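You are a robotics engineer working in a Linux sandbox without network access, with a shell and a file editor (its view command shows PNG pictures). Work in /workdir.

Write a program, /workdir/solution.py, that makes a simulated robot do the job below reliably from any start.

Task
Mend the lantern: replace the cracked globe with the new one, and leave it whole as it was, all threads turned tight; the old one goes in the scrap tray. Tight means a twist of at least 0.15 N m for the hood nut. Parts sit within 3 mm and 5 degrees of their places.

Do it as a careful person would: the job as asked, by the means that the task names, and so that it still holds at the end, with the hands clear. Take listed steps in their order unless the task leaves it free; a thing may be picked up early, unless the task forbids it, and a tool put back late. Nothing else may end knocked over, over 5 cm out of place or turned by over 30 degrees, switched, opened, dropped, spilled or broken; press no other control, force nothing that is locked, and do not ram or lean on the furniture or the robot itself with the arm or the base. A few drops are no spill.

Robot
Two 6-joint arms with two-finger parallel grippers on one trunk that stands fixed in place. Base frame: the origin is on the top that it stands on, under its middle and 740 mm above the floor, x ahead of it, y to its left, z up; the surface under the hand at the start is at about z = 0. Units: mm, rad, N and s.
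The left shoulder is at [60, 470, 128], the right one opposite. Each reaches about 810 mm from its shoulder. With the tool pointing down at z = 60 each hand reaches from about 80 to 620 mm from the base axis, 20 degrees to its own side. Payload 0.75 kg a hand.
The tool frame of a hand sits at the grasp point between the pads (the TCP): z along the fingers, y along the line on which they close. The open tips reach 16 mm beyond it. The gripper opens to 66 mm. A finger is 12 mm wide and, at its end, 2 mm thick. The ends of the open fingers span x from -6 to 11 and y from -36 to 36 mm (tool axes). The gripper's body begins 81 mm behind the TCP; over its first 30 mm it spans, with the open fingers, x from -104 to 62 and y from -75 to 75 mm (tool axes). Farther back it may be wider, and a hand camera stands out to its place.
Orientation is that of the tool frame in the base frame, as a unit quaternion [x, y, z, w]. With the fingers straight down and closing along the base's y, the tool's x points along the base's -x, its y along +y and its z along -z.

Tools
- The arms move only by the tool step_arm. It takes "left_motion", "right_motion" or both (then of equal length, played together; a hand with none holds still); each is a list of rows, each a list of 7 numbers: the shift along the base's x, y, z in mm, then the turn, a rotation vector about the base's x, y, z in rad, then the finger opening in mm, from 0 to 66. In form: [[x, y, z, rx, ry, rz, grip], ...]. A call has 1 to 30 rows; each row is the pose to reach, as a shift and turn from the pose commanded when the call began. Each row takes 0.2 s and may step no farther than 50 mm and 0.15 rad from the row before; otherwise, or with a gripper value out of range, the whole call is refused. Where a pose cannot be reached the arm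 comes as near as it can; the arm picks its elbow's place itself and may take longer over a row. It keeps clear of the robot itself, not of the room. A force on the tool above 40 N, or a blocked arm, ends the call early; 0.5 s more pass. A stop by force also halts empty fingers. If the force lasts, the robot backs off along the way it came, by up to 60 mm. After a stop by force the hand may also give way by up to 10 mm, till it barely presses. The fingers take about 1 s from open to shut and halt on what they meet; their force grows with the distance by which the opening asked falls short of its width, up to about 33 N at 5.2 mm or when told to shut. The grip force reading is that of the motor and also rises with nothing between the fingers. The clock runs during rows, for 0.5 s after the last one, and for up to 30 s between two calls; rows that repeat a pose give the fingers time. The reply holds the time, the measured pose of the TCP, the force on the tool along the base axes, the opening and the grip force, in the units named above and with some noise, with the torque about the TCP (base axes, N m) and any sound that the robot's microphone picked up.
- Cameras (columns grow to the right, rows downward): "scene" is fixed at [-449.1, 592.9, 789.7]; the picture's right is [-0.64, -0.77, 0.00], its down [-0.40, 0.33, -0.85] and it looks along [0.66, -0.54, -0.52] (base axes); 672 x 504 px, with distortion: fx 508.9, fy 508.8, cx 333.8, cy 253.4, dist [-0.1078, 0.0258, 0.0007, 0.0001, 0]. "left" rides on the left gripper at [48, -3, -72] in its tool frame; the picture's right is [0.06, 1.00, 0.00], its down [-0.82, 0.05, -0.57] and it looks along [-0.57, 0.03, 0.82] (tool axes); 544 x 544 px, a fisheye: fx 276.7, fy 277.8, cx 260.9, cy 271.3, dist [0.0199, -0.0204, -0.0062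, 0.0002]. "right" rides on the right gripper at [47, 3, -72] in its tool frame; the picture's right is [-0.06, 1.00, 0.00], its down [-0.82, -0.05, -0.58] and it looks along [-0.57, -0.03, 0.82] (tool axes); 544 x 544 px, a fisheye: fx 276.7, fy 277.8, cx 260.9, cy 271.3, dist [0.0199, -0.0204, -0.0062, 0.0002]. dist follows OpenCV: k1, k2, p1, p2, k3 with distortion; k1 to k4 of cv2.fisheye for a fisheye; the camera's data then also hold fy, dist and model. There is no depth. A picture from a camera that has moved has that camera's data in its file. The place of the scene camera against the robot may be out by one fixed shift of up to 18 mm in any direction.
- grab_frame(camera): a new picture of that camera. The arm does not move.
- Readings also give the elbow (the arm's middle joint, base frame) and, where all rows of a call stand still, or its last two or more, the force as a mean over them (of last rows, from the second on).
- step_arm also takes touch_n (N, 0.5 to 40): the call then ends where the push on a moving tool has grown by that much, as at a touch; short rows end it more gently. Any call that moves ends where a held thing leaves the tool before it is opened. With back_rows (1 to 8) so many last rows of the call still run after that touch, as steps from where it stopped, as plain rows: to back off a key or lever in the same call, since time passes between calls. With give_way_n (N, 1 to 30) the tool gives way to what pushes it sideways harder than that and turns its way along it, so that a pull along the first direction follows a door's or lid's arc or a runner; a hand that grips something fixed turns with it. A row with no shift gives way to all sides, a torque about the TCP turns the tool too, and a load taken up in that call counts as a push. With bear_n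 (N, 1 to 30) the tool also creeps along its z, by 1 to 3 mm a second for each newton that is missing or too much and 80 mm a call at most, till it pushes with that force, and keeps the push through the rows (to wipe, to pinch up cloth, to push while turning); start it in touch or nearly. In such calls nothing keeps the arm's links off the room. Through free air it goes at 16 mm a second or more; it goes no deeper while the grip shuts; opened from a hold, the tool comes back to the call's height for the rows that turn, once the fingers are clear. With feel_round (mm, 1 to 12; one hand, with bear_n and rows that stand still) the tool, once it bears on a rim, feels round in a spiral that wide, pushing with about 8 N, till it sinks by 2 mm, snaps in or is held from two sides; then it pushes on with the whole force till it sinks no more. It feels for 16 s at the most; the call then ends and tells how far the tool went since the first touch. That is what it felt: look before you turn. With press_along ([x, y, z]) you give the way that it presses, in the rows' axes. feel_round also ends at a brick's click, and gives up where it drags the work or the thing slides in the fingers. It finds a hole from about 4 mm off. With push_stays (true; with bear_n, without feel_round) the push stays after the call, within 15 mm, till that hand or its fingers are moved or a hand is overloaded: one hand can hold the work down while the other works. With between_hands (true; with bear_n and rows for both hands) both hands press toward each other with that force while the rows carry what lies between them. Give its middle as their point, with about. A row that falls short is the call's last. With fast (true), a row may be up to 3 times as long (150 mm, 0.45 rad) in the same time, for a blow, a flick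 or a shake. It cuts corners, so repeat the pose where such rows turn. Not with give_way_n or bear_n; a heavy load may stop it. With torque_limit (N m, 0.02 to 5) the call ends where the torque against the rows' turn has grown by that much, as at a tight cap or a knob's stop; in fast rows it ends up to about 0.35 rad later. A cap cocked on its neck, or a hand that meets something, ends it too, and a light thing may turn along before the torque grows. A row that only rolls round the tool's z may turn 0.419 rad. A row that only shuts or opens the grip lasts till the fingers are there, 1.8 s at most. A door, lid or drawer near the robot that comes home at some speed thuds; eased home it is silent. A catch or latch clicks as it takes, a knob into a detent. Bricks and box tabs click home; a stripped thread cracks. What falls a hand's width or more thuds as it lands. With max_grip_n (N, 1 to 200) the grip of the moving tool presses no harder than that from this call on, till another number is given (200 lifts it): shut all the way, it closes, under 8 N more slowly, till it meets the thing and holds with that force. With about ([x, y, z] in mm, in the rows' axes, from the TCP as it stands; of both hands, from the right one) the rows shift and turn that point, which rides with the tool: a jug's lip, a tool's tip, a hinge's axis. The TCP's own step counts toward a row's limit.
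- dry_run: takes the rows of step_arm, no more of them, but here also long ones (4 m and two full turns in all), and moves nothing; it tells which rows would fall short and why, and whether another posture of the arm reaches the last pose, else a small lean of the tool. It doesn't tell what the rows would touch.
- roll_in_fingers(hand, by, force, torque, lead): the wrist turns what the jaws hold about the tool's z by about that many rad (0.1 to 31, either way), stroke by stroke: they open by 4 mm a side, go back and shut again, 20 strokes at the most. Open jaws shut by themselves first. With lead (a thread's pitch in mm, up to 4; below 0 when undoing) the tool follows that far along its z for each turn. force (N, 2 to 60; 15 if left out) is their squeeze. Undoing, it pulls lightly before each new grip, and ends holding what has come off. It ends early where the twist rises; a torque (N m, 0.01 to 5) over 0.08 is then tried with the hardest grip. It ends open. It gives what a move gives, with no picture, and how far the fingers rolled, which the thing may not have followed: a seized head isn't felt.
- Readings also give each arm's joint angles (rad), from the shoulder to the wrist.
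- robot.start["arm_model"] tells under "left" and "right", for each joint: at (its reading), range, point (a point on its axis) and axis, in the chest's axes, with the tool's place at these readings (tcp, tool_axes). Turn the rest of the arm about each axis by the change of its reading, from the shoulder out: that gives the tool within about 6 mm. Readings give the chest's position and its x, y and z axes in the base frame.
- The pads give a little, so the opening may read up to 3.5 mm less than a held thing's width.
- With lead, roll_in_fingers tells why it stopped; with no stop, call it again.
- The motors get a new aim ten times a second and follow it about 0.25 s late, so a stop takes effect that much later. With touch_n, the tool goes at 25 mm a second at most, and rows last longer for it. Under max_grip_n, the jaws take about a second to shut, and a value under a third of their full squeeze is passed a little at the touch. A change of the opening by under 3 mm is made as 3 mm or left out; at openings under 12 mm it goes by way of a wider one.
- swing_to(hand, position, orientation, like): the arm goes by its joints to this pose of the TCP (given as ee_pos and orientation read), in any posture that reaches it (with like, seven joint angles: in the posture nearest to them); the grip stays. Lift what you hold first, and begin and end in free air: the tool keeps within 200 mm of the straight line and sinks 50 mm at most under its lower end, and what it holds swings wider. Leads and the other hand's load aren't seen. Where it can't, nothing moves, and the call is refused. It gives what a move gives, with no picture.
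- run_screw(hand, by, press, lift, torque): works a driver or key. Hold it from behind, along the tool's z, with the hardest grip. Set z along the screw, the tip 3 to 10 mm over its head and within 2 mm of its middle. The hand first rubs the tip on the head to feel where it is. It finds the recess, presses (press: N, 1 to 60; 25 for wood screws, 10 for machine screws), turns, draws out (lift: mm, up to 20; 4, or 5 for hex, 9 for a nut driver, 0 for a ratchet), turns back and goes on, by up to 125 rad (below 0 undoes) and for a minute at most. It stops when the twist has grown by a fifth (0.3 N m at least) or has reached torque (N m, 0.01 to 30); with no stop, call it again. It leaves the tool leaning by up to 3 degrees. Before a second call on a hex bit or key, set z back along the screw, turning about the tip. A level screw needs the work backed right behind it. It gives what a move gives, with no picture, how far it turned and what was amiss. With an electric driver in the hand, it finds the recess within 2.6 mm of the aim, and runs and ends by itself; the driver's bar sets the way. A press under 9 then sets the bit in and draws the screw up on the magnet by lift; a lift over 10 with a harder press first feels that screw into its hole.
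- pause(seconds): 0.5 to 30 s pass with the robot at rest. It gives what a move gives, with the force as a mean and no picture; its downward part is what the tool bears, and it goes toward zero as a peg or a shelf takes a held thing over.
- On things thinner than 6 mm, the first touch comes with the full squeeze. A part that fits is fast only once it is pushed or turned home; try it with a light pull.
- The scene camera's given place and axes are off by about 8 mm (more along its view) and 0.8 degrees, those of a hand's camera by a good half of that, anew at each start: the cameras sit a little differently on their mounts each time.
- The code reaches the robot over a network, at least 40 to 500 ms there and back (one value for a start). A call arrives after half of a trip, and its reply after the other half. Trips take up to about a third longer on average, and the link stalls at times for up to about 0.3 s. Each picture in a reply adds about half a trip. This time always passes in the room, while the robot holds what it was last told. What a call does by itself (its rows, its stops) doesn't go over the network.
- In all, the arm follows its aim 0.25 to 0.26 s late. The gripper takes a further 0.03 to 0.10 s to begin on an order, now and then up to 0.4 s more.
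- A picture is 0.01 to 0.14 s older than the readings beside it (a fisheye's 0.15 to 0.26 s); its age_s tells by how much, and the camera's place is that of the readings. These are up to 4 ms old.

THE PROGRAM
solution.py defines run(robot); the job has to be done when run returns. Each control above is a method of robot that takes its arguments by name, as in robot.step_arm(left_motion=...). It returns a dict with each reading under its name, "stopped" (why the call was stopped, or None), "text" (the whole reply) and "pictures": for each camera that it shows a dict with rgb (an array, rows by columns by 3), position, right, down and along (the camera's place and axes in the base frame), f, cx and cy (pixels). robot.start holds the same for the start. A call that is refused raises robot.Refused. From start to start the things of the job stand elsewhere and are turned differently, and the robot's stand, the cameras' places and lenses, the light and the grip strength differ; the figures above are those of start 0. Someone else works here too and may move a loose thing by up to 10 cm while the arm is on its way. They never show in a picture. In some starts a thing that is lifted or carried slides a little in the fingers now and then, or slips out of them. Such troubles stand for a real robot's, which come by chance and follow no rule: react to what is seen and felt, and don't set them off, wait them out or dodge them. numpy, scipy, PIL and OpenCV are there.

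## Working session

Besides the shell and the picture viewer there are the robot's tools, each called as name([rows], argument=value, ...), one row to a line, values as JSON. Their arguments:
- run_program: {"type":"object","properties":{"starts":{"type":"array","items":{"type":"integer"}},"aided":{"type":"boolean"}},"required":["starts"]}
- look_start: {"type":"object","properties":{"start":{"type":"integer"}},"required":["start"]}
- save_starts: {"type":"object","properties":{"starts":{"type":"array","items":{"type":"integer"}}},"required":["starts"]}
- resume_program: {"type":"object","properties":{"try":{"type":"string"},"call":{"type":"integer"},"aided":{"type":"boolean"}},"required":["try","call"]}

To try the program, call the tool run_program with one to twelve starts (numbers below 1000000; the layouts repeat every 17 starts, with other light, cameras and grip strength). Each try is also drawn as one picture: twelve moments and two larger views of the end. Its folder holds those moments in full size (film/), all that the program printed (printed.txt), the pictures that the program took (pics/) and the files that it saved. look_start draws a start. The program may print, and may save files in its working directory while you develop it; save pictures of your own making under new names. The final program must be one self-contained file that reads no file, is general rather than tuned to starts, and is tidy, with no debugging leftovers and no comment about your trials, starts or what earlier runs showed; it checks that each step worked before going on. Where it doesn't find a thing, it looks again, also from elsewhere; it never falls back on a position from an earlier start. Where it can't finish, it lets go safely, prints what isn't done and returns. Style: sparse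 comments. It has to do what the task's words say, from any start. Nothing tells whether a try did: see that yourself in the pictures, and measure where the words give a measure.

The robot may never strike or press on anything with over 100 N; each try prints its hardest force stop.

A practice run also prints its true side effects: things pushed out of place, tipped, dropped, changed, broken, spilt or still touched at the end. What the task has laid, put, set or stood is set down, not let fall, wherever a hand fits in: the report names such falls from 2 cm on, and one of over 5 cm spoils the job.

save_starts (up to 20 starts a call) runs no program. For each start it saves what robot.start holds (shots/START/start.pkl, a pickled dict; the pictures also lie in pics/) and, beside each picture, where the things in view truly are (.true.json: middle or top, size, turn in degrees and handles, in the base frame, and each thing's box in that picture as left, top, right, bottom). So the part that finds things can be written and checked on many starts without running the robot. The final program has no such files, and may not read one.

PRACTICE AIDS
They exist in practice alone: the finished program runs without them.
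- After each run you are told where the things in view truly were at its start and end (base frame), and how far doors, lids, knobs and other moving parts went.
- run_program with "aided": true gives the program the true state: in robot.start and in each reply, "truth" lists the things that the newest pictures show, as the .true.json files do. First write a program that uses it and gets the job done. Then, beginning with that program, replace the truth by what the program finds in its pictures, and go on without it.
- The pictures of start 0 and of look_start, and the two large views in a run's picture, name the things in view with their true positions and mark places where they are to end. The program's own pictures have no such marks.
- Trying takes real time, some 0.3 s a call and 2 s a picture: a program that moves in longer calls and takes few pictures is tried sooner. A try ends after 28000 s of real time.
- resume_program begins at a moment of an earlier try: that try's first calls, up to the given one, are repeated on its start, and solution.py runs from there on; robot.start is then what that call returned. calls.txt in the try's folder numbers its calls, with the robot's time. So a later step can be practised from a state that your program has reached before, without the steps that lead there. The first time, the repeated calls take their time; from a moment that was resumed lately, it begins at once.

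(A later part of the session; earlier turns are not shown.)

```bash
cd /workdir; cat src/c_job.py
```

```text
# ---------------------------------------------------------------- the job

@dataclass(eq=False)
class Part:
    """A loose part. Its top and grasp point lie above its foot; on the lantern, its foot rests at seat,
    or at catch if it is off centre."""
    name: str
    kind: Kind
    width: float
    opening: float
    force: float
    top: float
    grasp: float
    seat: float
    catch: float
    least_tilt: float = 0.0


NUT_PART = Part("nut", NUT_KIND, 23.4, 46, 20, 20, 20, THREAD_TOP, ROD_TOP)
HOOD_PART = Part("hood", HOOD_KIND, 35, 58, 18, 32, 33, HOOD_SEAT, 208)
OLD_GLOBE = Part("cracked globe", OLD_KIND, 57.5, 66, 12, 70, 52, GLOBE_SEAT, 132.5)
NEW_GLOBE = Part("new globe", NEW_KIND, 57.5, 66, 12, 70, 52, GLOBE_SEAT, 132.5, 16 * DEG)

TABLE_MIDDLE = np.array([250.0, 0, 0])
PLAN = np.stack(np.meshgrid(np.arange(-200, 800, 8.0), np.arange(-700, 700, 8.0), [0.0], indexing="ij"), -1)[:, :, 0]
STROKE, SCREW_HEIGHT, SCREW_REACH = 2.75, 243.0, 472.0
AIMS = [(0, 0), (2.5, 0), (-2.5, 0), (0, 2.5), (0, -2.5), (3, 3), (-3, -3), (3, -3), (-3, 3)]


class Job:
    def __init__(self, robot):
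        self.arms = [Arm(robot, side) for side in ("right", "left")]
        self.fitter = self.tray = None
        self.fitted, self.places = [OLD_GLOBE, HOOD_PART, NUT_PART], {}
        self.threaded, self.scrapped, self.tight = True, False, False
        self.shifted = np.zeros(3)
        self.free = np.zeros(PLAN.shape[:2], bool)

    # ---- looking

    def lookouts(self, arm):
        """Pictures from a few places high over the arm's side of the table."""
        for distance, heading in ((280, 15), (280, 45), (280, 72), (400, 60), (400, 30)):
            arm.travel(arm.station(distance, heading * DEG, 350))
            yield self.look(arm)

    def look(self, arm):
        view = arm.look()
        if arm.part:
            view.hide(arm.part.kind.pieces, arm.load)
        return view

    def lantern_kind(self):
        for part, kind in ((HOOD_PART, HOODED_KIND), (OLD_GLOBE, SOOTY_KIND), (NEW_GLOBE, GLAZED_KIND)):
            if part in self.fitted:
                return kind
        return BARE_KIND

    def sight_lantern(self, view, within=130):
        arm, kind = view.arm, self.lantern_kind()
        near = arm.lantern if within < 200 else TABLE_MIDDLE
        fit = view.find(kind, near, within)
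        if not fit or fit.shares[0] < 0.3:
            guess = (fit.foot + 200 * fit.axis) * FLAT if fit else near
            fit = view.fit(kind.pieces, Place(guess, UP), (4, 0.7, 0.05), (12, 6, 4, 2))
            fit = fit if convinces(fit, kind) else None
        if fit:
            arm.take_bearing(view, fit)
        return fit

    def seek_lantern(self, arm):
        if not any(self.sight_lantern(view, 450) for view in self.lookouts(arm)):
            raise Trouble("the lantern is not in sight")

    def survey(self):
        globes, trays, lantern = [], [], None
        for arm in self.arms:
            views = []
            for view in self.lookouts(arm):
                views.append(view)
                if len(views) == 3:
                    break
            arm.mount, quality = fit_mount(arm.lens, arm.mount, views)
            for view in views:
                view.update()
                if self.sight_lantern(view, 450):
                    lantern = arm.lantern
            for view in views:
                view.update()
                self.free |= view.plan(green(view.image), 0, PLAN)[0] > 0.5
                globes.append(view.find(NEW_KIND, TABLE_MIDDLE, 480))
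                trays.append(view.find_tray(TABLE_MIDDLE, 480))
            self.park(arm)
        globes = [fit for fit in globes if fit]
        score, self.tray = max(trays, key=lambda tray: tray[0])
        if lantern is None or not globes or score < 0.45:
            raise Trouble("the lantern, the new globe or the scrap tray is not in sight")
        self.places[NEW_GLOBE] = max(globes, key=lambda fit: fit.count).foot * FLAT
        for arm in self.arms:
            if not arm.lantern.any():
                arm.lantern = lantern
        self.fitter = min(self.arms, key=lambda arm: apart(arm.shoulder, lantern))

    def face_lantern(self, arm, offset, tilt, within=1.0):
        """Brings the hand to an offset (out, across, up) from the lantern, as that is seen from there."""
        arm.doubt[4:, 4:] += 4 * np.eye(2)
        for _ in range(6):
            before = np.r_[arm.lantern[:2], arm.rise / 2, arm.slack[:2] * 60]
            point = arm.lantern + arm.basis(arm.lantern) @ offset
            if norm(point - arm.goal[0]) > 25:
                arm.travel(point + 15 * UP, tilt)
            arm.settle(point, arm.tilt_for(point + 15 * UP, tilt), within=0.7 * within)
            view = self.look(arm)
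            if not self.sight_lantern(view):
                self.seek_lantern(arm)
            elif norm(np.r_[arm.lantern[:2], arm.rise / 2, arm.slack[:2] * 60] - before) < within:
                return view
        raise Trouble("the lantern does not stay in place")

    def approach_lantern(self, arm):
        """Looks at the lantern from a safe height before the hand comes near."""
        if apart(arm.goal[0], arm.lantern) > 10:
            self.face_lantern(arm, (-70, 0, 292), 0, 5)

    def check_hold(self, arm):
        """Measures how the held part sits in the fingers."""
        view = arm.look()
        fit = max((view.fit(arm.part.kind.pieces, arm.load, spread, reaches)
                   for spread, reaches in (((3, 3, 3), (10, 6, 4, 2)), ((8, 8, 8), (30, 20, 10, 6, 4, 2)))),
                  key=lambda fit: fit.count)
        if fit.shares.max() > 0.45:
            arm.hold = Place((fit.foot - view.tcp) @ view.tool, fit.axis @ view.tool)
        return fit

    def locate(self, arm, part):
        """Finds a part on the table from where the hand is."""
        fit = self.look(arm).find(part.kind, self.places[part], 130)
        if fit:
            self.places[part] = fit.foot * FLAT
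        return fit

    def locate_tray(self, arm):
        for out, across in ((-40, 150), (-40, -150), (-130, 150), (-130, -150)):
            point = self.tray + arm.basis(self.tray) @ [out, across * np.sign(arm.shoulder[1]), SAFE_HEIGHT]
            arm.travel(point - arm.out(point) * max(0, apart(point, arm.shoulder) - 520))
            score, middle = self.look(arm).find_tray(self.tray, 140)
            if score > 0.55:
                self.tray = middle
                return
        raise Trouble("the scrap tray is not in sight")

    # ---- planning

    def park(self, arm):
        arm.travel(arm.station(250, 8 * DEG, 360))

    def take_turn(self, arm):
        for other in self.arms:
            if other is not arm and other.goal[0][2] < 355:
                self.park(other)

    def room_for(self, arm):
        """A clear spot on the table, well in the arm's reach."""
        free = ndimage.binary_closing(self.free, iterations=2)
        distance = apart(PLAN, arm.shoulder)
        margins = [8 * ndimage.distance_transform_edt(free) - 90, apart(PLAN, arm.lantern) - 165,
                   norm(PLAN, axis=-1) - 160, distance - 210, 460 - distance, PLAN[..., 0] - 60]
        margins += [apart(PLAN, place) - 105 for place in self.places.values()]
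        score = np.minimum(np.min(margins, axis=0), 15) - 0.02 * apart(PLAN, arm.lantern)
        if score.max() < -45:
            raise Trouble("there is no room on the table")
        return PLAN[np.unravel_index(score.argmax(), score.shape)]

    def way_for(self, part, feet, arms, lantern=True):
        """The arm and the tilt that best serve a part at these places and, if asked, on the lantern."""
        ways = []
        for arm in arms:
            points = [foot + UP * (part.grasp + up) for foot in feet for up in (0, 50)]
            high = [arm.lantern + UP * (ROD_TOP + 26 + part.grasp)] * lantern
            for tilt in np.arange(0, 62, 2) * DEG:
                room = min([arm.clearance(point, tilt) for point in points] + [70])
                if room > 42 and all(arm.reaches(point, tilt) for point in points + high):
                    spans, bends = np.transpose([arm.posture(point, tilt) for point in points + high])
                    strain = 0.3 * max(0, spans.max() - 540) + 100 * max(0, 0.2 - bends.min())
                    ways.append((room - strain - 30 * abs(tilt - part.least_tilt), arm, tilt))
        if not ways:
            raise Trouble(f"no arm can move the {part.name}")
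        return max(ways, key=lambda way: way[0])[1:]

    def holder(self, part):
        return next((arm for arm in self.arms if arm.part is part), None)

    # ---- moving parts

    def lift_off(self, arm, part, tilt):
        """Takes the uppermost part off the lantern."""
        self.take_turn(arm)
        arm.open(part.opening)
        self.approach_lantern(arm)
        above = part.seat + part.top + 26
        if apart(arm.goal[0], arm.lantern) > 10:
            arm.move(arm.lantern + UP * max(above + 15, 268), tilt)
        self.face_lantern(arm, (0, 0, above), tilt)
        arm.sink_to(part.seat + part.grasp)
        if not arm.grasp(part, arm.lantern + UP * part.seat):
            raise Trouble(f"the {part.name} is not between the fingers")
        self.fitted.remove(part)
        arm.draw(arm.carrying(arm.lantern + UP * (ROD_TOP + 16))[0][2])
        self.check_hold(arm)

    def pick_up(self, arm, part, tilt):
        self.take_turn(arm)
        arm.open(part.opening)
        arm.travel(self.places[part] + UP * (part.top + 100), tilt)
        fit = self.locate(arm, part)
        for _ in range(4):
            if not fit:
                break
            near = fit.foot
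            arm.travel(near + UP * (part.top + 39), tilt)
            arm.settle(near + UP * (part.top + 24), tilt)
            fit = self.locate(arm, part)
            if fit and norm((fit.foot - near) * [1, 1, 0.4]) < 1.5:
                arm.sink_to(fit.foot[2] + part.grasp)
                if not arm.grasp(part, fit.foot):
                    break
                del self.places[part]
                arm.plumb(arm.goal[0][2] + 40)
                self.check_hold(arm)
                return
        raise Trouble(f"the {part.name} cannot be picked up")

    def set_down(self, arm, foot):
        """Stands the held part at foot, by touch."""
        part = arm.part
        point, tilt = arm.carrying(foot + 50 * UP)
        arm.travel(point, tilt)
        self.check_hold(arm)
        arm.settle(*arm.carrying(foot + 16 * UP), within=1.5)
        if not arm.touch_down(foot[2]):
            raise Trouble(f"the {part.name} does not come to rest")
        self.places[part] = arm.load.foot * FLAT
        self.let_go(arm, foot[2] + part.top + 60)

    def let_go(self, arm, height):
        arm.plumb(arm.goal[0][2] + 4)
        arm.open(arm.part.opening)
        arm.draw(height)

    def put_on(self, arm, part):
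        """Lowers the held part over the rod, and tries again a little aside wherever it catches."""
        clear = ROD_TOP + 14
        for aim in AIMS:
            point, tilt = arm.carrying(arm.lantern + UP * clear)
            for across in (70, -70) if part is HOOD_PART else (0,):
                self.face_lantern(arm, (0, across, point[2]), tilt, 3)
            self.check_hold(arm)
            offset = arm.basis(arm.lantern) @ [*aim, 0]
            point, tilt = arm.carrying(arm.lantern + offset + UP * clear)
            arm.move(point + 15 * UP, tilt)
            arm.settle(point, tilt, within=1)
            start = part.catch + 10
            arm.draw(arm.carrying(arm.lantern + UP * start)[0][2])
            for _ in range(2):
                self.check_hold(arm)
                if part is not HOOD_PART:
                    self.sight_lantern(self.look(arm))
                point, tilt = arm.carrying(arm.lantern + offset + UP * start)
                if apart(point, arm.pose[0]) < 0.7:
                    break
                arm.settle(point, tilt, lead=3)
            rests = arm.touch_down(part.seat)
            self.check_hold(arm)
            if rests and arm.load.foot[2] < (part.seat + part.catch) / 2:
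                self.let_go(arm, 275)
                self.fitted.append(part)
                return
            arm.draw(arm.carrying(arm.lantern + UP * clear)[0][2])
        raise Trouble(f"the {part.name} does not go on")

    # ---- the nut's thread

    def bring_in_reach(self, arm):
        """Carries the lantern by its nut just so near that the wrist can stand straight over it."""
        if apart(arm.lantern, arm.shoulder) > SCREW_REACH:
            self.carry_lantern(arm.out(arm.lantern) * (SCREW_REACH - 15 - apart(arm.lantern, arm.shoulder)))

    def carry_lantern(self, way):
        arm = self.fitter
        tilt = max(arm.tilt_for(arm.lantern + shift + 270 * UP, 0) for shift in (0, way))
        arm.move(arm.lantern + UP * 275, tilt)
        self.face_lantern(arm, (0, 0, NUT_SEAT + 17), tilt)
        arm.shut(30)
        point = arm.goal[0]
        arm.plumb(point[2] + 20, 3)
        arm.follow([(point + 20 * UP + way * f, tilt, 0) for f in np.linspace(0, 1, int(norm(way) / 4) + 2)])
        arm.plumb(point[2], 2)
        arm.open(NUT_PART.opening)
        self.shifted = self.shifted + way
        for each in self.arms:
            each.lantern = each.lantern + way
        arm.plumb(275)

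    def grip_nut(self, arm, roll, force, press):
        """Rolls the open hand back, shuts it on the nut and bears down, which keeps the lantern from turning along."""
        arm.roll(roll)
        if not self.sight_lantern(self.look(arm)) or apart(arm.lantern, arm.pose[0]) > 7:
            raise Trouble("the lantern has moved from under the hand")
        point = arm.lantern + UP * SCREW_HEIGHT
        for _ in range(3):
            if norm((point - arm.pose[0]) * [1, 1, 0.6]) < 1.5:
                break
            arm.nudge(point)
        if abs(arm.shut(force) - NUT_PART.width) > 3:
            raise Trouble("the nut is not between the fingers")
        arm.plumb(arm.pose[0][2] - press)

    def free_nut(self, arm):
        arm.plumb(arm.pose[0][2] - 1)
        arm.open(NUT_PART.opening)
        arm.plumb(SCREW_HEIGHT)

    def over_nut(self, arm):
        if apart(arm.goal[0], arm.lantern) > 10:
            arm.move(arm.lantern + UP * 275)
        self.face_lantern(arm, (0, 0, SCREW_HEIGHT), 0)

    def unscrew(self):
        arm = self.fitter
        arm.open(NUT_PART.opening)
        self.approach_lantern(arm)
        self.bring_in_reach(arm)
        self.over_nut(arm)
        for _ in range(8):
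            self.grip_nut(arm, STROKE, 20, 5)
            arm.roll(-STROKE)
            self.free_nut(arm)
        arm.roll(0)
        self.threaded = False

    def screw_on(self):
        arm = self.fitter
        arm.open(NUT_PART.opening)
        self.approach_lantern(arm)
        self.over_nut(arm)
        for stroke in range(12):
            self.grip_nut(arm, -STROKE, *((33, 14) if stroke else (15, 4)))
            if arm.roll(STROKE, 0.08 if stroke > 4 else 0.4, torque_limit=0.2):
                say(arm.reply["text"])
                for _ in range(4):
                    arm.roll(arm.goal[2] + 0.04)
                self.tight = True
            self.free_nut(arm)
            if self.tight:
                arm.roll(0)
                arm.plumb(275)
                self.sight_lantern(self.look(arm))
                say(Dev.truth)
                return
        raise Trouble("the nut does not get tight")

    # ---- the steps

    def lay_aside(self, part):
        arm = self.fitter
        if part in self.fitted:
            self.lift_off(arm, part, self.way_for(part, [], [arm])[1])
        self.set_down(arm, self.room_for(arm))

    def spot_in_tray(self, arm):
        return self.tray - 10 * arm.out(self.tray) + 4 * UP

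    def scrap_old_globe(self):
        arm = self.holder(OLD_GLOBE)
        if not arm:
            in_lantern = OLD_GLOBE in self.fitted
            feet = [self.spot_in_tray(self.fitter)] + ([] if in_lantern else [self.places[OLD_GLOBE]])
            arm, tilt = self.way_for(OLD_GLOBE, feet, self.arms, in_lantern)
            (self.lift_off if in_lantern else self.pick_up)(arm, OLD_GLOBE, tilt)
        self.locate_tray(arm)
        self.set_down(arm, self.spot_in_tray(arm))
        self.scrapped = True

    def fit(self, part):
        arm = self.holder(part)
        if not arm:
            arm, tilt = self.way_for(part, [self.places[part]], self.arms)
            self.pick_up(arm, part, tilt)
        self.put_on(arm, part)

    def carry_back(self):
        self.carry_lantern(-self.shifted)

    def next_step(self):
        if not self.fitter:
            return self.survey
        if NEW_GLOBE not in self.fitted:
            if self.threaded:
                return self.unscrew
            for part in (NUT_PART, HOOD_PART):
                if part not in self.places:
                    return partial(self.lay_aside, part)
            if not self.scrapped:
                return self.scrap_old_globe
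        for part in (NEW_GLOBE, HOOD_PART, NUT_PART):
            if part not in self.fitted:
                return partial(self.fit, part)
        if not self.tight:
            return self.screw_on
        return self.carry_back if self.shifted.any() else None

    def mend(self):
        while step := self.next_step():
            step()
        for arm in self.arms:
            self.park(arm)


def run(robot):
    Job(robot).mend()
```

```bash
cd /workdir; cat src/a_see.py
```

```text
"""Mends the lantern: nut and hood off, cracked globe into the scrap tray, new globe in, hood and nut on.

All parts are round, so each is placed by fitting its outline in the hand cameras' pictures. The arms are
soft: contact is told from how far a hand trails its command. Units are mm, rad and N.
"""
from collections import namedtuple
from dataclasses import dataclass
from functools import partial

import cv2
import numpy as np
from scipy import ndimage
from scipy.spatial.transform import Rotation

UP = np.array([0.0, 0.0, 1.0])
FLAT = np.array([1.0, 1.0, 0.0])
DEG = np.pi / 180
norm = np.linalg.norm


def unit(v):
    return v / (norm(v, axis=-1, keepdims=True) + 1e-12)


def turn(vector):
    return Rotation.from_rotvec(vector).as_matrix()


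def turn_vector(matrix):
    return Rotation.from_matrix(matrix).as_rotvec()


def turn_onto(a, b):
    """Shortest turn that takes direction a to direction b."""
    axis = np.cross(a, b)
    return unit(axis) * np.arctan2(norm(axis), a @ b)


def apart(a, b):
    return norm((a - b)[..., :2], axis=-1)


def ramp(x, low, high):
    return np.clip((x - low) / (high - low), 0, 1)


# ---------------------------------------------------------------- colours and shapes

TABLE_COLOUR = np.array([128.0, 162.0, 130.0], np.float32)


def red(c):
    r, g, b = np.moveaxis(c, -1, 0)
    return ramp((r - np.maximum(g, b)) / (r + 15), 0.2, 0.4) * ramp((g - b) / (r - b + 15).clip(15), 0.42, 0.25)


def not_red(c):
    return 1 - red(c)


def brass(c):
    r, g, b = np.moveaxis(c, -1, 0)
    hue = (g - b) / (r - b).clip(15)
    return ramp((r - b) / (r + 15), 0.3, 0.45) * ramp(hue, 0.35, 0.5) * ramp(hue, 1.1, 0.95)


def warm(c):
    r, g, b = np.moveaxis(c, -1, 0)
    return ramp((r - b) / (r + 15), 0.15, 0.35)


def sooty(c):
    r, g, b = np.moveaxis(c, -1, 0)
    return ramp((r - b) / (r + 15), 0.04, 0.19)


def glassy(c):
    r, g, b = np.moveaxis(c, -1, 0)
    return ramp((b - g) / (g + 15), -0.175, -0.11)


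def blue(c):
    r, g, b = np.moveaxis(c, -1, 0)
    return ramp((b - r) / (b + 15), 0.07, 0.2)


def deep_blue(c):
    r, g, b = np.moveaxis(c, -1, 0)
    return ramp((b - r) / (b + 15), 0.15, 0.3) * ramp((b - g) / (b + 15), 0.04, 0.13)


def green(c):
    r, g, b = np.moveaxis(c, -1, 0)
    return ramp((g - r) / (g + 5), 0.08, 0.14) * ramp((g - b) / (g + 5), 0.07, 0.13) * ramp(g, 60, 85) \
        * ramp((g - b) / (g + 5), 0.42, 0.32)


def grey(c):
    return ramp(np.ptp(c, axis=-1) / (c.max(-1) + 5), 0.16, 0.1) * ramp(c.max(-1), 70, 100)


def dark(c):
    return ramp(c.max(-1), 125, 90) * ramp(np.ptp(c, axis=-1), 30, 18)


# A convex piece of a round part as (radius, height) points. Its outline is sought as an edge of its colour,
# as a bright line (RIM) or not at all (None). A loose piece may sit a little off the part's axis.
Piece = namedtuple("Piece", "profile colour loose")
RIM = "rim"


def piece(colour, *profile):
    return Piece(np.array(profile, float), colour, False)


def raised(pieces, height, loose=False):
    return [Piece(p.profile + [0, height], p.colour, loose) for p in pieces]


GLOBE_SEAT, HOOD_SEAT, NUT_SEAT, THREAD_TOP, ROD_TOP = 124.0, 190.0, 222.0, 228.0, 236.0
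CANISTER = [piece(blue, (46, 4), (52, 8), (53.4, 14.5), (53.7, 46), (53, 60), (42.75, 79), (24, 90))]
CUP = [piece(None, (14, 110), (35, 120), (35, 132))]
CUP_RIM = [piece(RIM, (33, 132.3))]
TUBE = [piece(brass, (6, 192), (6, 218))]
HOOD = [piece(red, (42.15, 0.1), (42.1, 1.5), (30, 9), (17.5, 14.8)), piece(red, (17.8, 15), (17.3, 31), (16.4, 32.2))]
NUT = [piece(warm, (12.2, 3), (12.4, 15), (12, 17.3), (5, 20))]
GLOBE_RIM = [piece(RIM, (28, 70))]
GLASS, SOOTY_GLASS, CLEAR_GLASS = ([piece(colour, (29, 0), (29, 70))] for colour in (None, sooty, glassy))
CLEAR_GLOBE = CLEAR_GLASS + GLOBE_RIM
BARE_LANTERN = CANISTER + CUP + CUP_RIM + TUBE
SOOTY_LANTERN = BARE_LANTERN + raised(SOOTY_GLASS, GLOBE_SEAT, True)
GLAZED_LANTERN = BARE_LANTERN + raised(GLOBE_RIM, GLOBE_SEAT, True)
HOODED_LANTERN = CANISTER + CUP + raised(GLASS, GLOBE_SEAT) + raised(HOOD, HOOD_SEAT)

# Where a round part is: the middle of its underside, and its axis.
Place = namedtuple("Place", "foot axis")
Fit = namedtuple("Fit", "foot axis shares count")


def frame_of(place):
    return turn(turn_onto(UP, place.axis))


def outline(profile, eye):
    """Points on a piece's outline as seen from eye, with their outward normals."""
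    angle = np.linspace(0, 2 * np.pi, 96, endpoint=False)
    points = np.vstack([np.column_stack([r * np.cos(angle), r * np.sin(angle), np.full(96, z)]) for r, z in profile])
    middle = points.mean(0)
    seen = (points - eye) @ turn(turn_onto(UP, unit(middle - eye)))
    flat = seen[:, :2] / seen[:, 2:].clip(5)
    order = cv2.convexHull((flat * 1000).astype(np.float32), returnPoints=False).ravel()
    order = np.append(order, order[0])
    run = np.r_[0, np.cumsum(norm(np.diff(flat[order], axis=0), axis=1))]

    def along(at):
        return np.column_stack([np.interp(at % run[-1], run, points[order, k]) for k in range(3)])

    at = np.linspace(0, run[-1], int(np.clip(run[-1] / 0.012, 24, 160)), endpoint=False)
    spots = along(at)
    normals = unit(np.cross(along(at + 0.002) - along(at - 0.002), spots - eye))
    return spots, normals * np.sign(((spots - middle) * normals).sum(1))[:, None]


def blocked(spots, eye, profile, both_ways=False):
    """Which spots lie behind a piece (or, both ways, in front of it too)."""
    steps = np.arange(-90 if both_ways else 3, 230, 2.0)
    ray = spots[:, None] + unit(eye - spots)[:, None] * steps[:, None]
    radius, height = np.hypot(ray[..., 0], ray[..., 1]), ray[..., 2]
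    inside = (height > profile[0, 1] - 1) & (height < profile[-1, 1] + 1)
    return (inside & (radius < np.interp(height, profile[:, 1], profile[:, 0]) + 1.5)).any(1)


# ---------------------------------------------------------------- pictures

def strips(image, pixels, normals, reach):
    """Colours along each normal, every half pixel."""
    offsets = np.arange(-reach - 5, reach + 5.01, 0.5)
    total = 0
    for side in (-1, 0, 1):
        at = (pixels + side * normals[:, ::-1] * [1, -1])[:, None] + normals[:, None] * offsets[:, None]
        total = total + cv2.remap(image, at.astype(np.float32), None, cv2.INTER_LINEAR)
    return offsets, total / 3


def peaks(signal, near, offsets):
    """Offset and height of each row's peak close to the given index."""
    rows = np.arange(len(signal))
    at = near + signal[rows[:, None], near[:, None] + np.arange(-3, 4)].argmax(1) - 3
    before, top, after = (signal[rows, at + k] for k in (-1, 0, 1))
    fine = 0.25 * (before - after) / np.minimum(before - 2 * top + after, -1e-6)
    return offsets[at] + fine.clip(-0.5, 0.5), np.where((top >= before) & (top >= after), top, 0)


def find_edges(image, pixels, normals, reach, colour):
    offsets, colours = strips(image, pixels, normals, reach)
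    rows = np.arange(len(pixels))
    if colour is RIM:
        light = colours.min(2)
        smooth = ndimage.gaussian_filter1d(light, 2, axis=1)
        score = smooth[:, 10:-10] - np.maximum(smooth[:, 3:-17], smooth[:, 17:-3])
        best = score.argmax(1)
        shift, height = peaks(-ndimage.gaussian_filter1d(light, 3, axis=1, order=2), best + 10, offsets)
        found = (score[rows, best] > 5) & (height > 0)
    else:
        match = ndimage.uniform_filter1d(colour(colours), 5, axis=1)
        step = match[:, 5:-15] - match[:, 15:-5]
        if colour is sooty:
            colours = 480 * colours / (colours.sum(2, keepdims=True) + 30)
        slope = ndimage.gaussian_filter1d(colours, 1.6, axis=1, order=1)
        best = (step * np.sqrt(norm(slope, axis=2)[:, 10:-10])).argmax(1)
        change = unit(colours[rows, best + 15] - colours[rows, best + 5])
        shift, height = peaks((slope * change[:, None]).sum(2), best + 10, offsets)
        found = (step[rows, best] > 0.45) & (height > 2)
    return pixels + normals * shift[:, None], found


def robust_step(residual, x, spread, scale, first=False):
    """One Gauss-Newton step that discounts outliers, with x held to zero within spread."""
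    r = residual(x)
    slopes = np.column_stack([(residual(x + 0.01 * e) - r) / 0.01 for e in np.eye(len(x))])
    weights = 1 / (1 + (r / ((6 if first else 2) * scale)) ** 2) / scale ** 2
    prior = np.diag(1 / np.square(spread))
    return x - np.linalg.solve(slopes.T @ (slopes * weights[:, None]) + prior, slopes.T @ (weights * r) + prior @ x)


class Fisheye:
    def __init__(self, picture):
        self.focal = np.array([picture["f"], picture.get("fy", picture["f"])])
        self.middle = np.array([picture["cx"], picture["cy"]])
        self.poly = np.r_[np.array(picture["dist"])[3::-1], 1]

    def pixels(self, points):
        off = np.hypot(points[..., 0], points[..., 1]) + 1e-9
        angle = np.arctan2(off, points[..., 2]).clip(0, 1.4)
        return points[..., :2] * (angle * np.polyval(self.poly, angle ** 2) / off)[..., None] * self.focal + self.middle

    def rays(self, pixels):
        flat = (pixels - self.middle) / self.focal
        bent = norm(flat, axis=-1) + 1e-9
        angle = bent
        for _ in range(10):
            angle = np.minimum(bent / np.polyval(self.poly, angle ** 2), 1.4)
        return np.concatenate([flat * (np.sin(angle) / bent)[..., None], np.cos(angle)[..., None]], -1)


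def finger_corners(gap, side):
    """Corners of a finger's outline in the tool frame: outer edge, tip, inner edge."""
    corners = np.array([(15.16, 14.87, -16.04), (8.93, 2.56, 13.96), (8.93, 0.06, 13.96), (-0.81, 0.06, 13.96),
                        (-22.49, 6.11, -46.04)])
    return (corners + [0, gap / 2, 0]) * [1, side, 1]


def finger_edges(gap):
    points, directions = [], []
    for side in (-1, 1):
        corners = finger_corners(gap, side)
        for start, parts in ((0, np.linspace(0, 0.9, 14)), (2, np.linspace(0.2, 0.8, 6)), (3, np.linspace(0.06, 1, 20))):
            edge = corners[start + 1] - corners[start]
            points.append(corners[start] + edge * parts[:, None])
            directions.append(np.tile(-side * unit(edge), (len(parts), 1)))
    return np.vstack(points), np.vstack(directions)


def fit_mount(lens, given, views):
    """The camera's axes and place in the tool frame, from where it sees the fingers; and the share of edges that fit."""
    points, directions = finger_edges(views[0].gap)

    def mount(x):
        return given[0] @ turn(x[3:] * DEG), given[1] + x[:3]

    def project(x, at):
        axes, eye = mount(x)
        return lens.pixels((at - eye) @ axes)

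    def with_normals(x):
        pixels = project(x, points)
        return pixels, unit(project(x, points + 0.1 * directions) - pixels)[:, ::-1] * [1, -1]

    shade = cv2.GaussianBlur(np.mean([np.minimum(v.image.max(2), 130) for v in views], 0), (0, 0), 2)

    def contrast(x):
        pixels, normals = with_normals(x)
        sides = [ndimage.map_coordinates(shade, (pixels + k * normals).T[::-1], order=1) for k in (3, -3)]
        return (sides[0] - sides[1])[points[:, 2] > -2].mean()

    across = np.arange(-12, 12.1, 1.5)
    x = max((np.array([a, b, c, 0, 0, 0]) for a in across for b in across for c in range(-20, 21, 5)), key=contrast)
    for reach in (10, 6, 4, 2, 2):
        pixels, normals = with_normals(x)
        edges, found = map(np.array, zip(*(find_edges(v.image, pixels, normals, reach, dark) for v in views)))

        def residual(x):
            return ((project(x, points) - edges) * normals).sum(-1)[found]

        for _ in range(4):
            x = robust_step(residual, x, [6, 6, 8, 0.3, 0.3, 0.3], max(0.15, reach / 10) * len(views) ** 0.25)
    return mount(x), (abs(residual(x)) < 0.6).sum() / found.size


class View:
    """A hand camera's picture, with the table's colour as the white balance."""

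    def __init__(self, arm, picture):
        self.arm, self.lens, self.gap = arm, arm.lens, arm.gap
        self.reading = arm.reading
        image = picture["rgb"].astype(np.float32)
        r, g, b = image[::4, ::4].reshape(-1, 3).T
        table = (g > 1.08 * r) & (g > 1.03 * b) & (g < 1.5 * b) & (g > 70)
        if table.mean() > 0.04:
            arm.gains = TABLE_COLOUR / np.median([r[table], g[table], b[table]], axis=1)
        self.image = image * arm.gains
        self.update()

    def update(self):
        self.tcp, self.tool = self.arm.corrected(*self.reading)
        axes, eye = self.arm.mount
        self.axes, self.eye = self.tool @ axes, self.tcp + self.tool @ eye
        self.clear = np.zeros(self.image.shape[:2], np.uint8)
        cv2.circle(self.clear, tuple(self.lens.middle.astype(int).tolist()), 288, 1, -1)
        for side in (-1, 1):
            corners = finger_corners(self.gap, side)
            corners = np.vstack([corners, corners[-1] + [(0, 0, -50), (30, 70 * side, -50)],
                                 corners[0] + [(5, 70 * side, -25), (8, 12 * side, -5)], corners[0]])
            edge = np.vstack([np.linspace(a, b, 8) for a, b in zip(corners, corners[1:])])
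            cv2.fillPoly(self.clear, [self.lens.pixels((edge - eye) @ axes).round().astype(np.int32)], 0)
        self.clear = cv2.erode(self.clear, np.ones((7, 7), np.uint8), borderValue=0)

    def pixels(self, points):
        return self.lens.pixels((points - self.eye) @ self.axes)

    def shows(self, pixels):
        return ndimage.map_coordinates(self.clear, np.moveaxis(pixels, -1, 0)[::-1], order=0) > 0

    def hide(self, pieces, place):
        """Leaves out of the picture what a held part covers."""
        frame = frame_of(place)
        for one in pieces:
            spots, normals = outline(one.profile, (self.eye - place.foot) @ frame)
            edge = self.pixels((spots + 1.5 * normals) @ frame.T + place.foot)
            cv2.fillPoly(self.clear, [edge.round().astype(np.int32)], 0)

    def visible_outline(self, one, pieces, place):
        frame = frame_of(place)
        eye = (self.eye - place.foot) @ frame
        spots, normals = outline(one.profile, eye)
        keep = np.ones(len(spots), bool)
        for other in pieces:
            if other is not one and other.colour is not RIM and not (one.colour is RIM and other.colour in (None, glassy)):
                keep &= ~blocked(spots, eye, other.profile, other.colour is one.colour)
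        if one.colour is blue:
            keep &= spots[:, 2] > 11
        spots, normals = spots @ frame.T + place.foot, normals @ frame.T
        keep &= self.shows(self.pixels(spots))
        return spots[keep], normals[keep]

    def fit(self, pieces, guess, spread, reaches=(16, 8, 4, 2)):
        """Fits a part's outline. spread is how far it may lie from the guess: sideways, in height, in degrees of tilt."""
        start = frame_of(guess)

        def place(x, loose=False):
            return Place(guess.foot + start @ (x[:3] + loose * np.r_[x[5:], 0]), start @ unit(np.r_[x[3:5] * DEG, 1]))

        def misses(x):
            result = []
            for (profile, _, loose), planes, ranges, _ in sightings:
                foot, axis = place(x, loose)
                along = planes @ axis
                reach_out = (np.sqrt(1 - along ** 2)[:, None] * profile[:, 0] + along[:, None] * profile[:, 1]).max(1)
                result.append((reach_out + planes @ (foot - self.eye)) / ranges * self.lens.focal[0])
            return result

        x = np.zeros(7)
        for reach in reaches:
            sightings = []
            for one in pieces:
                if one.colour is None:
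                    continue
                spots, normals = self.visible_outline(one, pieces, place(x, one.loose))
                sought, planes = len(spots), normals
                if sought:
                    pixels = self.pixels(spots)
                    across = unit(self.pixels(spots + 0.1 * normals) - pixels)
                    if one.colour is RIM:
                        across *= np.clip(160 / norm(spots - self.eye, axis=1), 1, 3)[:, None]
                    edges, found = find_edges(self.image, pixels, across, reach, one.colour)
                    found &= self.shows(edges) & (one.colour is not RIM or reach <= 6)
                    rays, spots = self.lens.rays(edges[found]) @ self.axes.T, spots[found]
                    planes = unit(normals[found] - rays * (rays * normals[found]).sum(1)[:, None])
                sightings.append((one, planes, norm(spots - self.eye, axis=1), sought))
            for k in range(4):
                x = robust_step(lambda x: np.concatenate(misses(x)), x, np.array([*spread, 1])[[0, 0, 1, 2, 2, 3, 3]],
                                max(0.5, reach / 6), k == 0)
        good = np.array([(abs(m) < 1.2).sum() for m in misses(x)])
        return Fit(*place(x), good / np.maximum([s[3] for s in sightings], 8), good.sum())

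    def plan(self, values, height, grid):
        """The picture's values laid out on a level plane, and where the plane is in view."""
        pixels = self.pixels(grid + UP * height)
        seen = self.shows(pixels)
        return cv2.remap(values.astype(np.float32), pixels.astype(np.float32), None, cv2.INTER_LINEAR) * seen, seen

    def rims(self):
        light = cv2.GaussianBlur(self.image.min(2), (0, 0), 0.8)
        return ramp(light - cv2.morphologyEx(light, cv2.MORPH_OPEN, np.ones((9, 9), np.uint8)), 4, 16)

    def spot(self, bands, near, within, cell=3.0, shape=np.hypot):
        """Likely places of a thing with their scores, best first. Each band (values, height, from, to) should be full."""
        steps = np.arange(-within - 90, within + 90, cell)
        grid = np.stack(np.meshgrid(near[0] + steps, near[1] + steps, [0.0], indexing="ij"), -1)[:, :, 0]
        score = (apart(grid, near) < within).astype(np.float32)
        for values, height, inner, outer in bands:
            line = np.arange(-np.ceil(1.6 * outer / cell), np.ceil(1.6 * outer / cell) + 1) * cell
            radius = shape(*np.meshgrid(line, line, indexing="ij"))
            band = ((radius >= inner) & (radius <= outer)).astype(np.float32)
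            full, seen = (cv2.filter2D(m.astype(np.float32), -1, band / band.sum()) for m in self.plan(values, height, grid))
            score *= full / np.maximum(seen, 0.55)
        found = []
        while len(found) < 3 and score.max() > 0.15:
            best = grid[np.unravel_index(score.argmax(), score.shape)]
            found.append((score.max(), best))
            score[apart(grid, best) < 15] = 0
        return found

    def find(self, kind, near, within):
        """The best fit of a thing that stands upright within reach of near, or None."""
        guesses = [near * FLAT] + [p for _, p in self.spot(kind.bands(self), near, within, kind.cell)]
        spread, reaches = kind.leeway
        fits = [self.fit(kind.pieces, Place(guess, UP), leeway, reaches)
                for guess in guesses for leeway in (spread, (spread[0], 2, 0.05))]
        best = max(fits, key=lambda f: f.count)
        middle = (best.foot + best.axis * kind.pieces[-1].profile[0, 1]) * FLAT
        ray = unit((middle - self.eye) * FLAT)
        starts = [Place(best.foot, best.axis)] + [Place(middle + step * ray, UP) for step in (-10, 0, 10)]
        fits = [self.fit(kind.pieces, start, spread, (6, 5, 3, 2)) for start in starts]
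        fits = [f for f in fits if convinces(f, kind) and abs(f.foot[2]) < 25 and f.axis[2] > 0.98]
        return max(fits, key=lambda f: f.count, default=None)

    def find_tray(self, near, within):
        """The score and the middle of the likeliest tray."""
        bands = [(1 - green(self.image), 22, 50, 60), (green(self.image), 14, 64, 78), (grey(self.image), 10, 0, 48)]
        found = []
        for c, s in zip(np.cos(np.arange(0, 180, 12) * DEG), np.sin(np.arange(0, 180, 12) * DEG)):
            found += self.spot(bands, near, within, 4, lambda x, y: np.maximum(abs(c * x + s * y) - 10, abs(c * y - s * x)))
        return max(found, key=lambda f: f[0], default=(0, near))


def convinces(fit, kind):
    return (fit.shares >= kind.needs).all(1).any()


def hood_bands(height):
    return lambda view: [(red(view.image), height + 10, 0, 36), (not_red(view.image), height + 5, 52, 66)]


def canister_bands(view):
    return [(deep_blue(view.image), 55, 30, 46), (1 - deep_blue(view.image), 50, 70, 85)]


def nut_bands(view):
    return [(brass(view.image), 15, 0, 9), (1 - brass(view.image), 12, 20, 28)]


def clear_bands(view):
    return [(view.rims(), 70, 26, 30), (1 - view.rims(), 70, 34, 42), (1 - dark(view.image), 70, 0, 24)]


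def sooty_bands(view):
    return [(sooty(view.image) * (1 - brass(view.image)) * not_red(view.image), 60, 18, 28), (1 - sooty(view.image), 45, 50, 65)]


# How a thing is found: its pieces, bands and cell for spot, spread and reaches for fit, least share of each outline.
Kind = namedtuple("Kind", "pieces bands cell leeway needs")
WIDE = ((30, 10, 3), (25, 15, 8, 4, 2))
HOODED_KIND = Kind(HOODED_LANTERN, hood_bands(HOOD_SEAT), 3, WIDE, [(0, 0.6, 0)])
BARE_KIND = Kind(BARE_LANTERN, canister_bands, 3, WIDE, [(0.4, 0.4, 0), (0, 0.4, 0.55)])
SOOTY_KIND = Kind(SOOTY_LANTERN, canister_bands, 3, WIDE, [(0.4, 0, 0, 0.35), (0, 0.5, 0.5, 0.3)])
GLAZED_KIND = Kind(GLAZED_LANTERN, canister_bands, 3, WIDE, [(0.4, 0, 0, 0.5), (0, 0.4, 0.5, 0.5)])
NUT_KIND = Kind(NUT, nut_bands, 2, ((10, 4, 1), (12, 6, 3, 2)), [(0.5,)])
HOOD_KIND = Kind(HOOD, hood_bands(0), 3, ((15, 8, 2), (20, 10, 5, 2)), [(0.7, 0)])
OLD_KIND = Kind(SOOTY_GLASS, sooty_bands, 2, ((12, 8, 2), (16, 8, 4, 2)), [(0.65,)])
NEW_KIND = Kind(CLEAR_GLOBE, clear_bands, 2, ((10, 8, 2), (10, 6, 5, 3, 2)), [(0.3, 0.7), (0.6, 0.4)])
```

```bash
cd /workdir; cat dev/wrap.py dev/build.sh dev/resume.sh dev/tr.sh dev/yaw.py dev/c3.py dev/ed.py dev/p20.py dev/w.py; ls runs/022_start0 | head -30; cat shots/0/*scene*.true.json shots/0/pics/*scene*.true.json 2>/dev/null | head -80
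```

```text
# ======== development wrapper
import os, pickle, time, traceback, functools
np.set_printoptions(precision=1, suppress=True, linewidth=250)
class Dev:
    tr=None; views=[]; fits=[]; depth=0; now=0.; calls=0; truth={}; job=None
def say(*a): print(f'{Dev.now:6.1f}'+' '*Dev.depth,*a,file=Dev.tr,flush=True)
def short(x):
    if isinstance(x,Arm): return x.side[0].upper()
    if isinstance(x,Part): return x.name
    if isinstance(x,View): return f'v{x.no}'
    if isinstance(x,Fit): return f'Fit({x.foot} tilt{x.axis[:2]/DEG} {np.array2string(x.shares,precision=2)} n{x.count})'
    if isinstance(x,(float,np.floating)): return f'{x:.2f}'
    if isinstance(x,(tuple,list)): return '('+','.join(short(y) for y in x)+')'
    return str(x)[:80]
class Rec:
    def __init__(s,robot): s.r=robot; s.start=robot.start; s.Refused=robot.Refused; s.note(robot.start)
    def note(s,rep):
        Dev.now=rep.get('time',Dev.now)
        t=rep.get('truth') or []
        for o in (t['things'] if isinstance(t,dict) else t): Dev.truth[o['name']]=o
    def __getattr__(s,name):
        def f(**kw):
            rep=getattr(s.r,name)(**kw); Dev.calls+=1; s.note(rep)
            if rep.get('stopped') or rep.get('sound'): say('!!',name,rep.get('stopped'),rep.get('sound'))
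            for l in rep.get('text','').split('\n'):
                if any(w in l for w in('heard','short by')): say('!! text',l[:300])
            return rep
        return f
def state(a):
    p,R=a.pose; g=a.goal; r=a.reply; h=a.side
    return (f"goal {g[0]} t{g[1]/DEG:.0f} r{g[2]:.2f} off {(p-g[0])@a.basis(p)} rot {turn_vector(R@a.tool_frame(*g).T)@a.basis(p)/DEG} trim {a.trim} gap {a.gap}"
            f" F {r[h+'_ft_force']} Tz {r[h+'_wrist_torque'][2]} #{Dev.calls}")
def trace(cls,name,after=None,enter=False):
    fn=getattr(cls,name)
    @functools.wraps(fn)
    def w(s,*a,**k):
        if enter: say('>',name,*map(short,a),k or '')
        Dev.depth+=enter
        try: r=fn(s,*a,**k)
        finally: Dev.depth-=enter
        if after:
            m=after(s,a,r)
            if m: say(name,m)
        return r
    setattr(cls,name,w)
def _view(v,a,r):
    v.no=len(Dev.views); os.makedirs('im',exist_ok=True); cv2.imwrite(f'im/{v.no:03d}.png',a[1]['rgb'][:,:,::-1])
    Dev.views.append(dict(side=v.arm.side,reading=v.reading,gap=v.gap,gains=v.arm.gains,time=Dev.now,truth={k:(o.get('centre',o.get('top')),o.get('tilt'),o.get('yaw')) for k,o in Dev.truth.items()},fits=[],held=(v.arm.part.name,tuple(v.arm.hold)) if v.arm.part else None)); _upd(v,a,r)
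def _upd(v,a,r):
    if hasattr(v,'no'): Dev.views[v.no].update(mount=v.arm.mount,slack=v.arm.slack,rise=v.arm.rise)
def _name(p): return next(k for k,x in globals().items() if x is p)
def _fit(v,a,r): Dev.views[v.no]['fits'].append((_name(a[0]),tuple(a[1]),a[2:],tuple(r)))
def _tr(n):
    o=Dev.truth.get(n); return f"true {o.get('centre',o.get('top'))} tilt {o.get('tilt')}" if o else ''
def install():
    trace(View,'__init__',_view); trace(View,'update',_upd); trace(View,'fit',_fit)
    trace(View,'find',lambda v,a,r:f'v{v.no} {_name(a[0])} {short(r)}')
    trace(View,'find_tray',lambda v,a,r:f'v{v.no} {short(r)} {_tr("scrap tray")}')
    trace(Arm,'take_bearing',lambda s,a,r:f'{s.side[0]} slack {s.slack/DEG} rise {s.rise:.1f} lantern {s.lantern[:2]} {_tr("cracked globe")}')
    for n in('follow','roll','shut','open'): trace(Arm,n,lambda s,a,r:s.side[0]+' '+state(s))
    for n in('settle','draw','travel'): trace(Arm,n,None,True)
    trace(Job,'check_hold',lambda s,a,r:f'v{len(Dev.views)-1} {short(r)} hold {a[0].hold and a[0].hold.foot} {a[0].hold and np.array(a[0].hold.axis)/DEG}')
    for n,f in list(vars(Job).items()):
        if callable(f) and n not in('__init__','look','lookouts','check_hold','sight_lantern','locate','take_turn','lantern_kind','holder','next_step','spot_in_tray','mend','approach_lantern'):
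            trace(Job,n,(lambda s,a,r:short(r)) if n in('room_for','way_for') else None,True)
    trace(Arm,'touch_down',lambda s,a,r:f'{r} foot {s.load.foot} lantern {s.lantern[:2]}')
    trace(Job,'next_step',lambda s,a,r:checkpoint(s,r))
    trace(Job,'__init__',lambda s,a,r:setattr(Dev,'job',s))
    fm=fit_mount
    def fm2(*a):
        r=fm(*a); say('mount',r[0][1],f'{r[1]:.2f}'); return r
    globals()['fit_mount']=fm2
def job_state(j):
    nm=lambda p:p and p.name
    A=[{k:(nm(v) if k=='part' else tuple(v) if isinstance(v,Place) else v) for k,v in vars(a).items() if k not in('robot','lens','reply')} for a in j.arms]
    J={k:v for k,v in vars(j).items() if k!='arms'}
    J.update(fitter=j.fitter and j.arms.index(j.fitter),fitted=[p.name for p in j.fitted],places={p.name:v for p,v in j.places.items()})
    return dict(A=A,J=J,calls=Dev.calls,start=Dev.start)
def checkpoint(j,r):
    if j.fitter: pickle.dump(job_state(j),open(f'ck_{Dev.calls}.pkl','wb'))
    f=getattr(r,'func',r); return f'CK {Dev.calls} {f and f.__name__} {short(getattr(r,"args",""))}'
def resumed(robot,S):
    now=robot.start; robot.start=S['start']; j=Job(robot); P={p.name:p for p in(NUT_PART,HOOD_PART,OLD_GLOBE,NEW_GLOBE)}; P[None]=None
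    for a,d in zip(j.arms,S['A']):
        vars(a).update(d); a.part=P[d['part']]; a.hold=d['hold'] and Place(*d['hold'])
    J=S['J']; vars(j).update(J); j.fitter=j.arms[J['fitter']]; j.fitted=[P[n] for n in J['fitted']]; j.places={P[n]:v for n,v in J['places'].items()}
    Dev.calls=S['calls']; Dev.start=S['start']
    return j
RESUME=None
real_run=run
def run(robot):
    Dev.tr=open('trace.txt','w'); install(); t0=time.time()
    st=dict(robot.start); st['pictures']={c:dict(p,rgb=p['rgb'][:2,:2]) for c,p in (st.get('pictures') or {}).items()}; Dev.start=st
    if RESUME:
        import base64,zlib; S=pickle.loads(zlib.decompress(base64.b64decode(RESUME))); r=Rec(robot); j=resumed(r,S); st=Dev.start
        Job.__init__=lambda s,robot:vars(s).update(vars(j)) or setattr(Dev,'job',s)
    try: real_run(Rec(robot))
    except Exception as e:
        say(traceback.format_exc()); print('FAILED',repr(e)[:300])
    finally:
        pickle.dump(dict(start=st,views=Dev.views),open('log.pkl','wb')); print(f'sim {Dev.now:.0f} real {time.time()-t0:.0f} calls {Dev.calls} views {len(Dev.views)}')
cd /workdir; cat src/a_see.py src/b_arm.py src/c_job.py > solution.py
[ "$1" = final ] || cat dev/wrap.py >> solution.py
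python3 -m py_compile solution.py && rm -rf __pycache__; python3 -m pyflakes solution.py 2>/dev/null | head
# usage: resume.sh RUN.START CALLS [probe]
cd /workdir; bash dev/build.sh; d=$(ls -d runs/$(printf %03d ${1%.*})_start${1#*.})
[ -n "$3" ] && cat dev/$3.py >> solution.py
python3 -c "
import base64,zlib;print('RESUME=',repr(base64.b64encode(zlib.compress(open('$d/ck_$2.pkl','rb').read()))))" >> solution.py
# usage: tr.sh RUN.START from to [pattern]
d=$(ls -d /workdir/runs/$(printf %03d ${1%.*})_start${1#*.}); awk -v a=$2 -v b=$3 '$1+0>=a && $1+0<=b' $d/trace.txt | grep -vE "> (travel|settle|way_for|room_for|lay_aside|put_back)" | grep -E "${4:-.}" | sed -E -e 's/ +/ /g' -e 's/\[ /[/g' -e 's/ \]/]/g' -e "s/ F \[[^]]*\]/${F:+&}/" -e 's/ #[0-9]+$//' -e 's/ r0.00//' -e 's/follow //' -e 's/goal //' | cut -c1-${W:-170}
import sys,pickle,glob
for r in sys.argv[1:]:
    a,b=r.split('.'); V=pickle.load(open(f'/workdir/runs/{int(a):03d}_start{b}/log.pkl','rb'))['views']; last=None; o=''
    for i,d in enumerate(V):
        t=d['truth'].get('canister lantern'); n=d['truth'].get('hood nut')
        if t and (t,n and n[0][2])!=last: o+=f"{d['time']:.0f}s:{t[0][0]:.0f},{t[0][1]:.0f} t{t[1]} y{t[2]} n{n and (n[0][2],n[2])} | "; last=(t,n and n[0][2])
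    print(r,o.replace('.0',''))
exec(open('/workdir/dev/w.py').read().split("if __name__")[0])
for k in range(17):
    j=Job(Stub(shot(k))); T=truths(k); L=T['cracked globe']*FLAT; j.tray=T['scrap tray']*FLAT
    j.fitter=f=min(j.arms,key=lambda a:apart(a.shoulder,L))
    if apart(L,f.shoulder)>SCREW_REACH: L=L+f.out(L)*(SCREW_REACH-15-apart(L,f.shoulder))
    for a in j.arms: a.lantern=L
    o=f'{k:2d}'
    for p,feet in((OLD_GLOBE,[j.spot_in_tray(f)]),(NEW_GLOBE,[T['new globe']*FLAT]),(HOOD_PART,[]),(NUT_PART,[])):
        try:
            a,t=j.way_for(p,feet,j.arms if feet else [f]); P=[x+UP*p.grasp for x in feet]+[L+UP*(262+p.grasp)]; S=np.array([a.posture(x,t) for x in P])
            o+=f' | {a.side[0]} t{t/DEG:3.0f} span{S[:,0].max():4.0f} bend{S[:,1].min()/DEG:3.0f}'+(f' c{a.clearance(P[0],t):4.0f}' if feet else '')
        except Trouble: o+=' | none'
    print(o)
def sub(f,*pairs):
    f='/workdir/src/'+f+'.py' if '/' not in f else f; s=open(f).read()
    for a,b in zip(pairs[::2],pairs[1::2]):
        assert s.count(a)==1,(s.count(a),a)
        s=s.replace(a,b)
    open(f,'w').write(s)
def between(f,a,b,new):
    f='/workdir/src/'+f+'.py'; s=open(f).read(); i=s.index(a); j=s.index(b,i) if b else len(s)
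    open(f,'w').write(s[:i]+new+s[j:])

def yaws():
    n,l=Dev.truth['hood nut'],Dev.truth['canister lantern']
    return f"nut {n['yaw']} lan {l['yaw']} rel {n['yaw']-l['yaw']} tilt {l.get('tilt')} at {n['centre']}"
def report(j,arm,look=True):
    if look: j.look(arm)
    r=arm.reply; say('P',f"roll {arm.goal[2]:.2f} lag {turn_vector(arm.pose[1]@arm.tool_frame(*arm.goal).T)[2]/DEG:.1f} z {arm.pose[0][2]:.1f} gap {arm.gap} F {r['right_ft_force']} Tz {r['right_wrist_torque'][2]}",yaws() if look else '')
def screw_on(self):
    arm=self.fitter
    if not getattr(self,'six',0):
        arm.open(NUT_PART.opening); self.approach_lantern(arm); self.over_nut(arm)
        for k in range(6):
            self.grip_nut(arm,-STROKE,15,4); arm.roll(STROKE); self.free_nut(arm)
        self.grip_nut(arm,-STROKE,15,4); arm.roll(1.2); self.free_nut(arm); arm.roll(-1.0)
        self.six=1; return
    say('P',Dev.truth['hood nut'])
    self.grip_nut(arm,-1.0,40,8); report(self,arm)
    for k in range(24):
        arm.roll(arm.goal[2]+(0.3 if k<2 else 0.06)); report(self,arm)
        if arm.reply['right_wrist_torque'][2]>0.55: break
    self.free_nut(arm); report(self,arm)
    self.grip_nut(arm,0.5,40,10); report(self,arm)
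    for k in range(14):
        arm.roll(arm.goal[2]-0.04); report(self,arm)
    self.free_nut(arm); self.tight=True
Job.screw_on=screw_on
exec(open('/workdir/dev/off.py').read()); exec(compile(open('/workdir/src/c_job.py').read(),'c_job','exec'))
class Run:
    def __init__(s,r):
        s.dir=rundir(r); L=pickle.load(open(s.dir+'/log.pkl','rb')); s.V=L['views']; s.start=L['start']; s.n=len(s.V)
    def view(s,i):
        d=s.V[i]; a=Arm(Stub(s.start),d['side']); a.reading=d['reading']; a.gap=d['gap']; a.mount=d['mount']; a.slack=d['slack']; a.rise=d['rise']; a.gains=d['gains']
        v=View(a,dict(rgb=cv2.imread(f'{s.dir}/im/{i:03d}.png')[:,:,::-1])); v.d=d; return v
    def pic(s,i,k=1,crop=None):
        v=s.view(i); F=v.d['fits']; best={}
        for n,g,a,f in F:
            if n not in best or f[3]>best[n][3]: best[n]=f
        im=draw(v,[(globals()[n],Fit(*f)) for n,f in best.items() if f[3]>0 and n in globals()],k)
        if crop: x,y,w=[c*k for c in crop]; im=im[y:y+w,x:x+w]
        return im
if __name__=='__main__' and len(sys.argv)>2 and sys.argv[0].endswith('w.py'):
    items=[]
    for a in sys.argv[2:]:
        r,idx=a.split(':'); R=Run(r); items+=[(R,i%R.n,f'{r}:{i%R.n}') for i in np.atleast_1d(eval(idx)) if i<R.n]
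    o=[int(x) for x in sys.argv[1].split(',')]
    mont([R.pic(i,2,o[2:] or None) for R,i,_ in items],o[0],'/workdir/view/a.png',size=(o[1],o[1]),labels=[l for *_,l in items])
calls.txt
ck_363.pkl
ck_451.pkl
ck_546.pkl
film
film.png
im
log.pkl
pics
printed.txt
solution.py
trace.txt
{"time_s": 0.0, "things": [{"name": "canister lantern", "centre": [178.0, -130.0, 118.0], "size": [151.0, 136.0, 236.0], "yaw": -40.0, "tilt": 0, "foot_top_z": [0.0, 236.0], "box": [380, 255, 441, 349]}, {"name": "new globe", "centre": [166.0, -319.0, 35.0], "size": [58.0, 58.0, 70.0], "yaw": 104.0, "tilt": 0, "foot_top_z": [0.0, 70.0], "box": [453, 271, 477, 305]}, {"name": "lantern hood", "centre": [169.0, -141.0, 206.0], "size": [84.0, 84.0, 32.0], "yaw": -40.0, "tilt": 0, "foot_top_z": [190.0, 222.0], "box": [403, 246, 442, 272]}, {"name": "hood nut", "centre": [169.0, -141.0, 232.0], "size": [25.0, 24.0, 20.0], "yaw": -40.0, "tilt": 0, "foot_top_z": [222.0, 242.0], "box": [418, 239, 431, 251]}, {"name": "cracked globe", "centre": [169.0, -141.0, 159.0], "size": [58.0, 58.0, 70.0], "yaw": -40.0, "tilt": 0, "foot_top_z": [124.0, 194.0], "box": [406, 255, 435, 291]}, {"name": "scrap tray", "top": [235.0, 155.0, 4.0], "size": [128.0, 108.0], "yaw": -110.0}, {"name": "leaflet", "centre": [445.0, -377.0, 133.0], "size": [420.0, 193.0, 265.0], "yaw": -79.0, "tilt": 0, "foot_top_z": [0.0, 265.0], "box": [331, 140, 464, 293]}]}
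```

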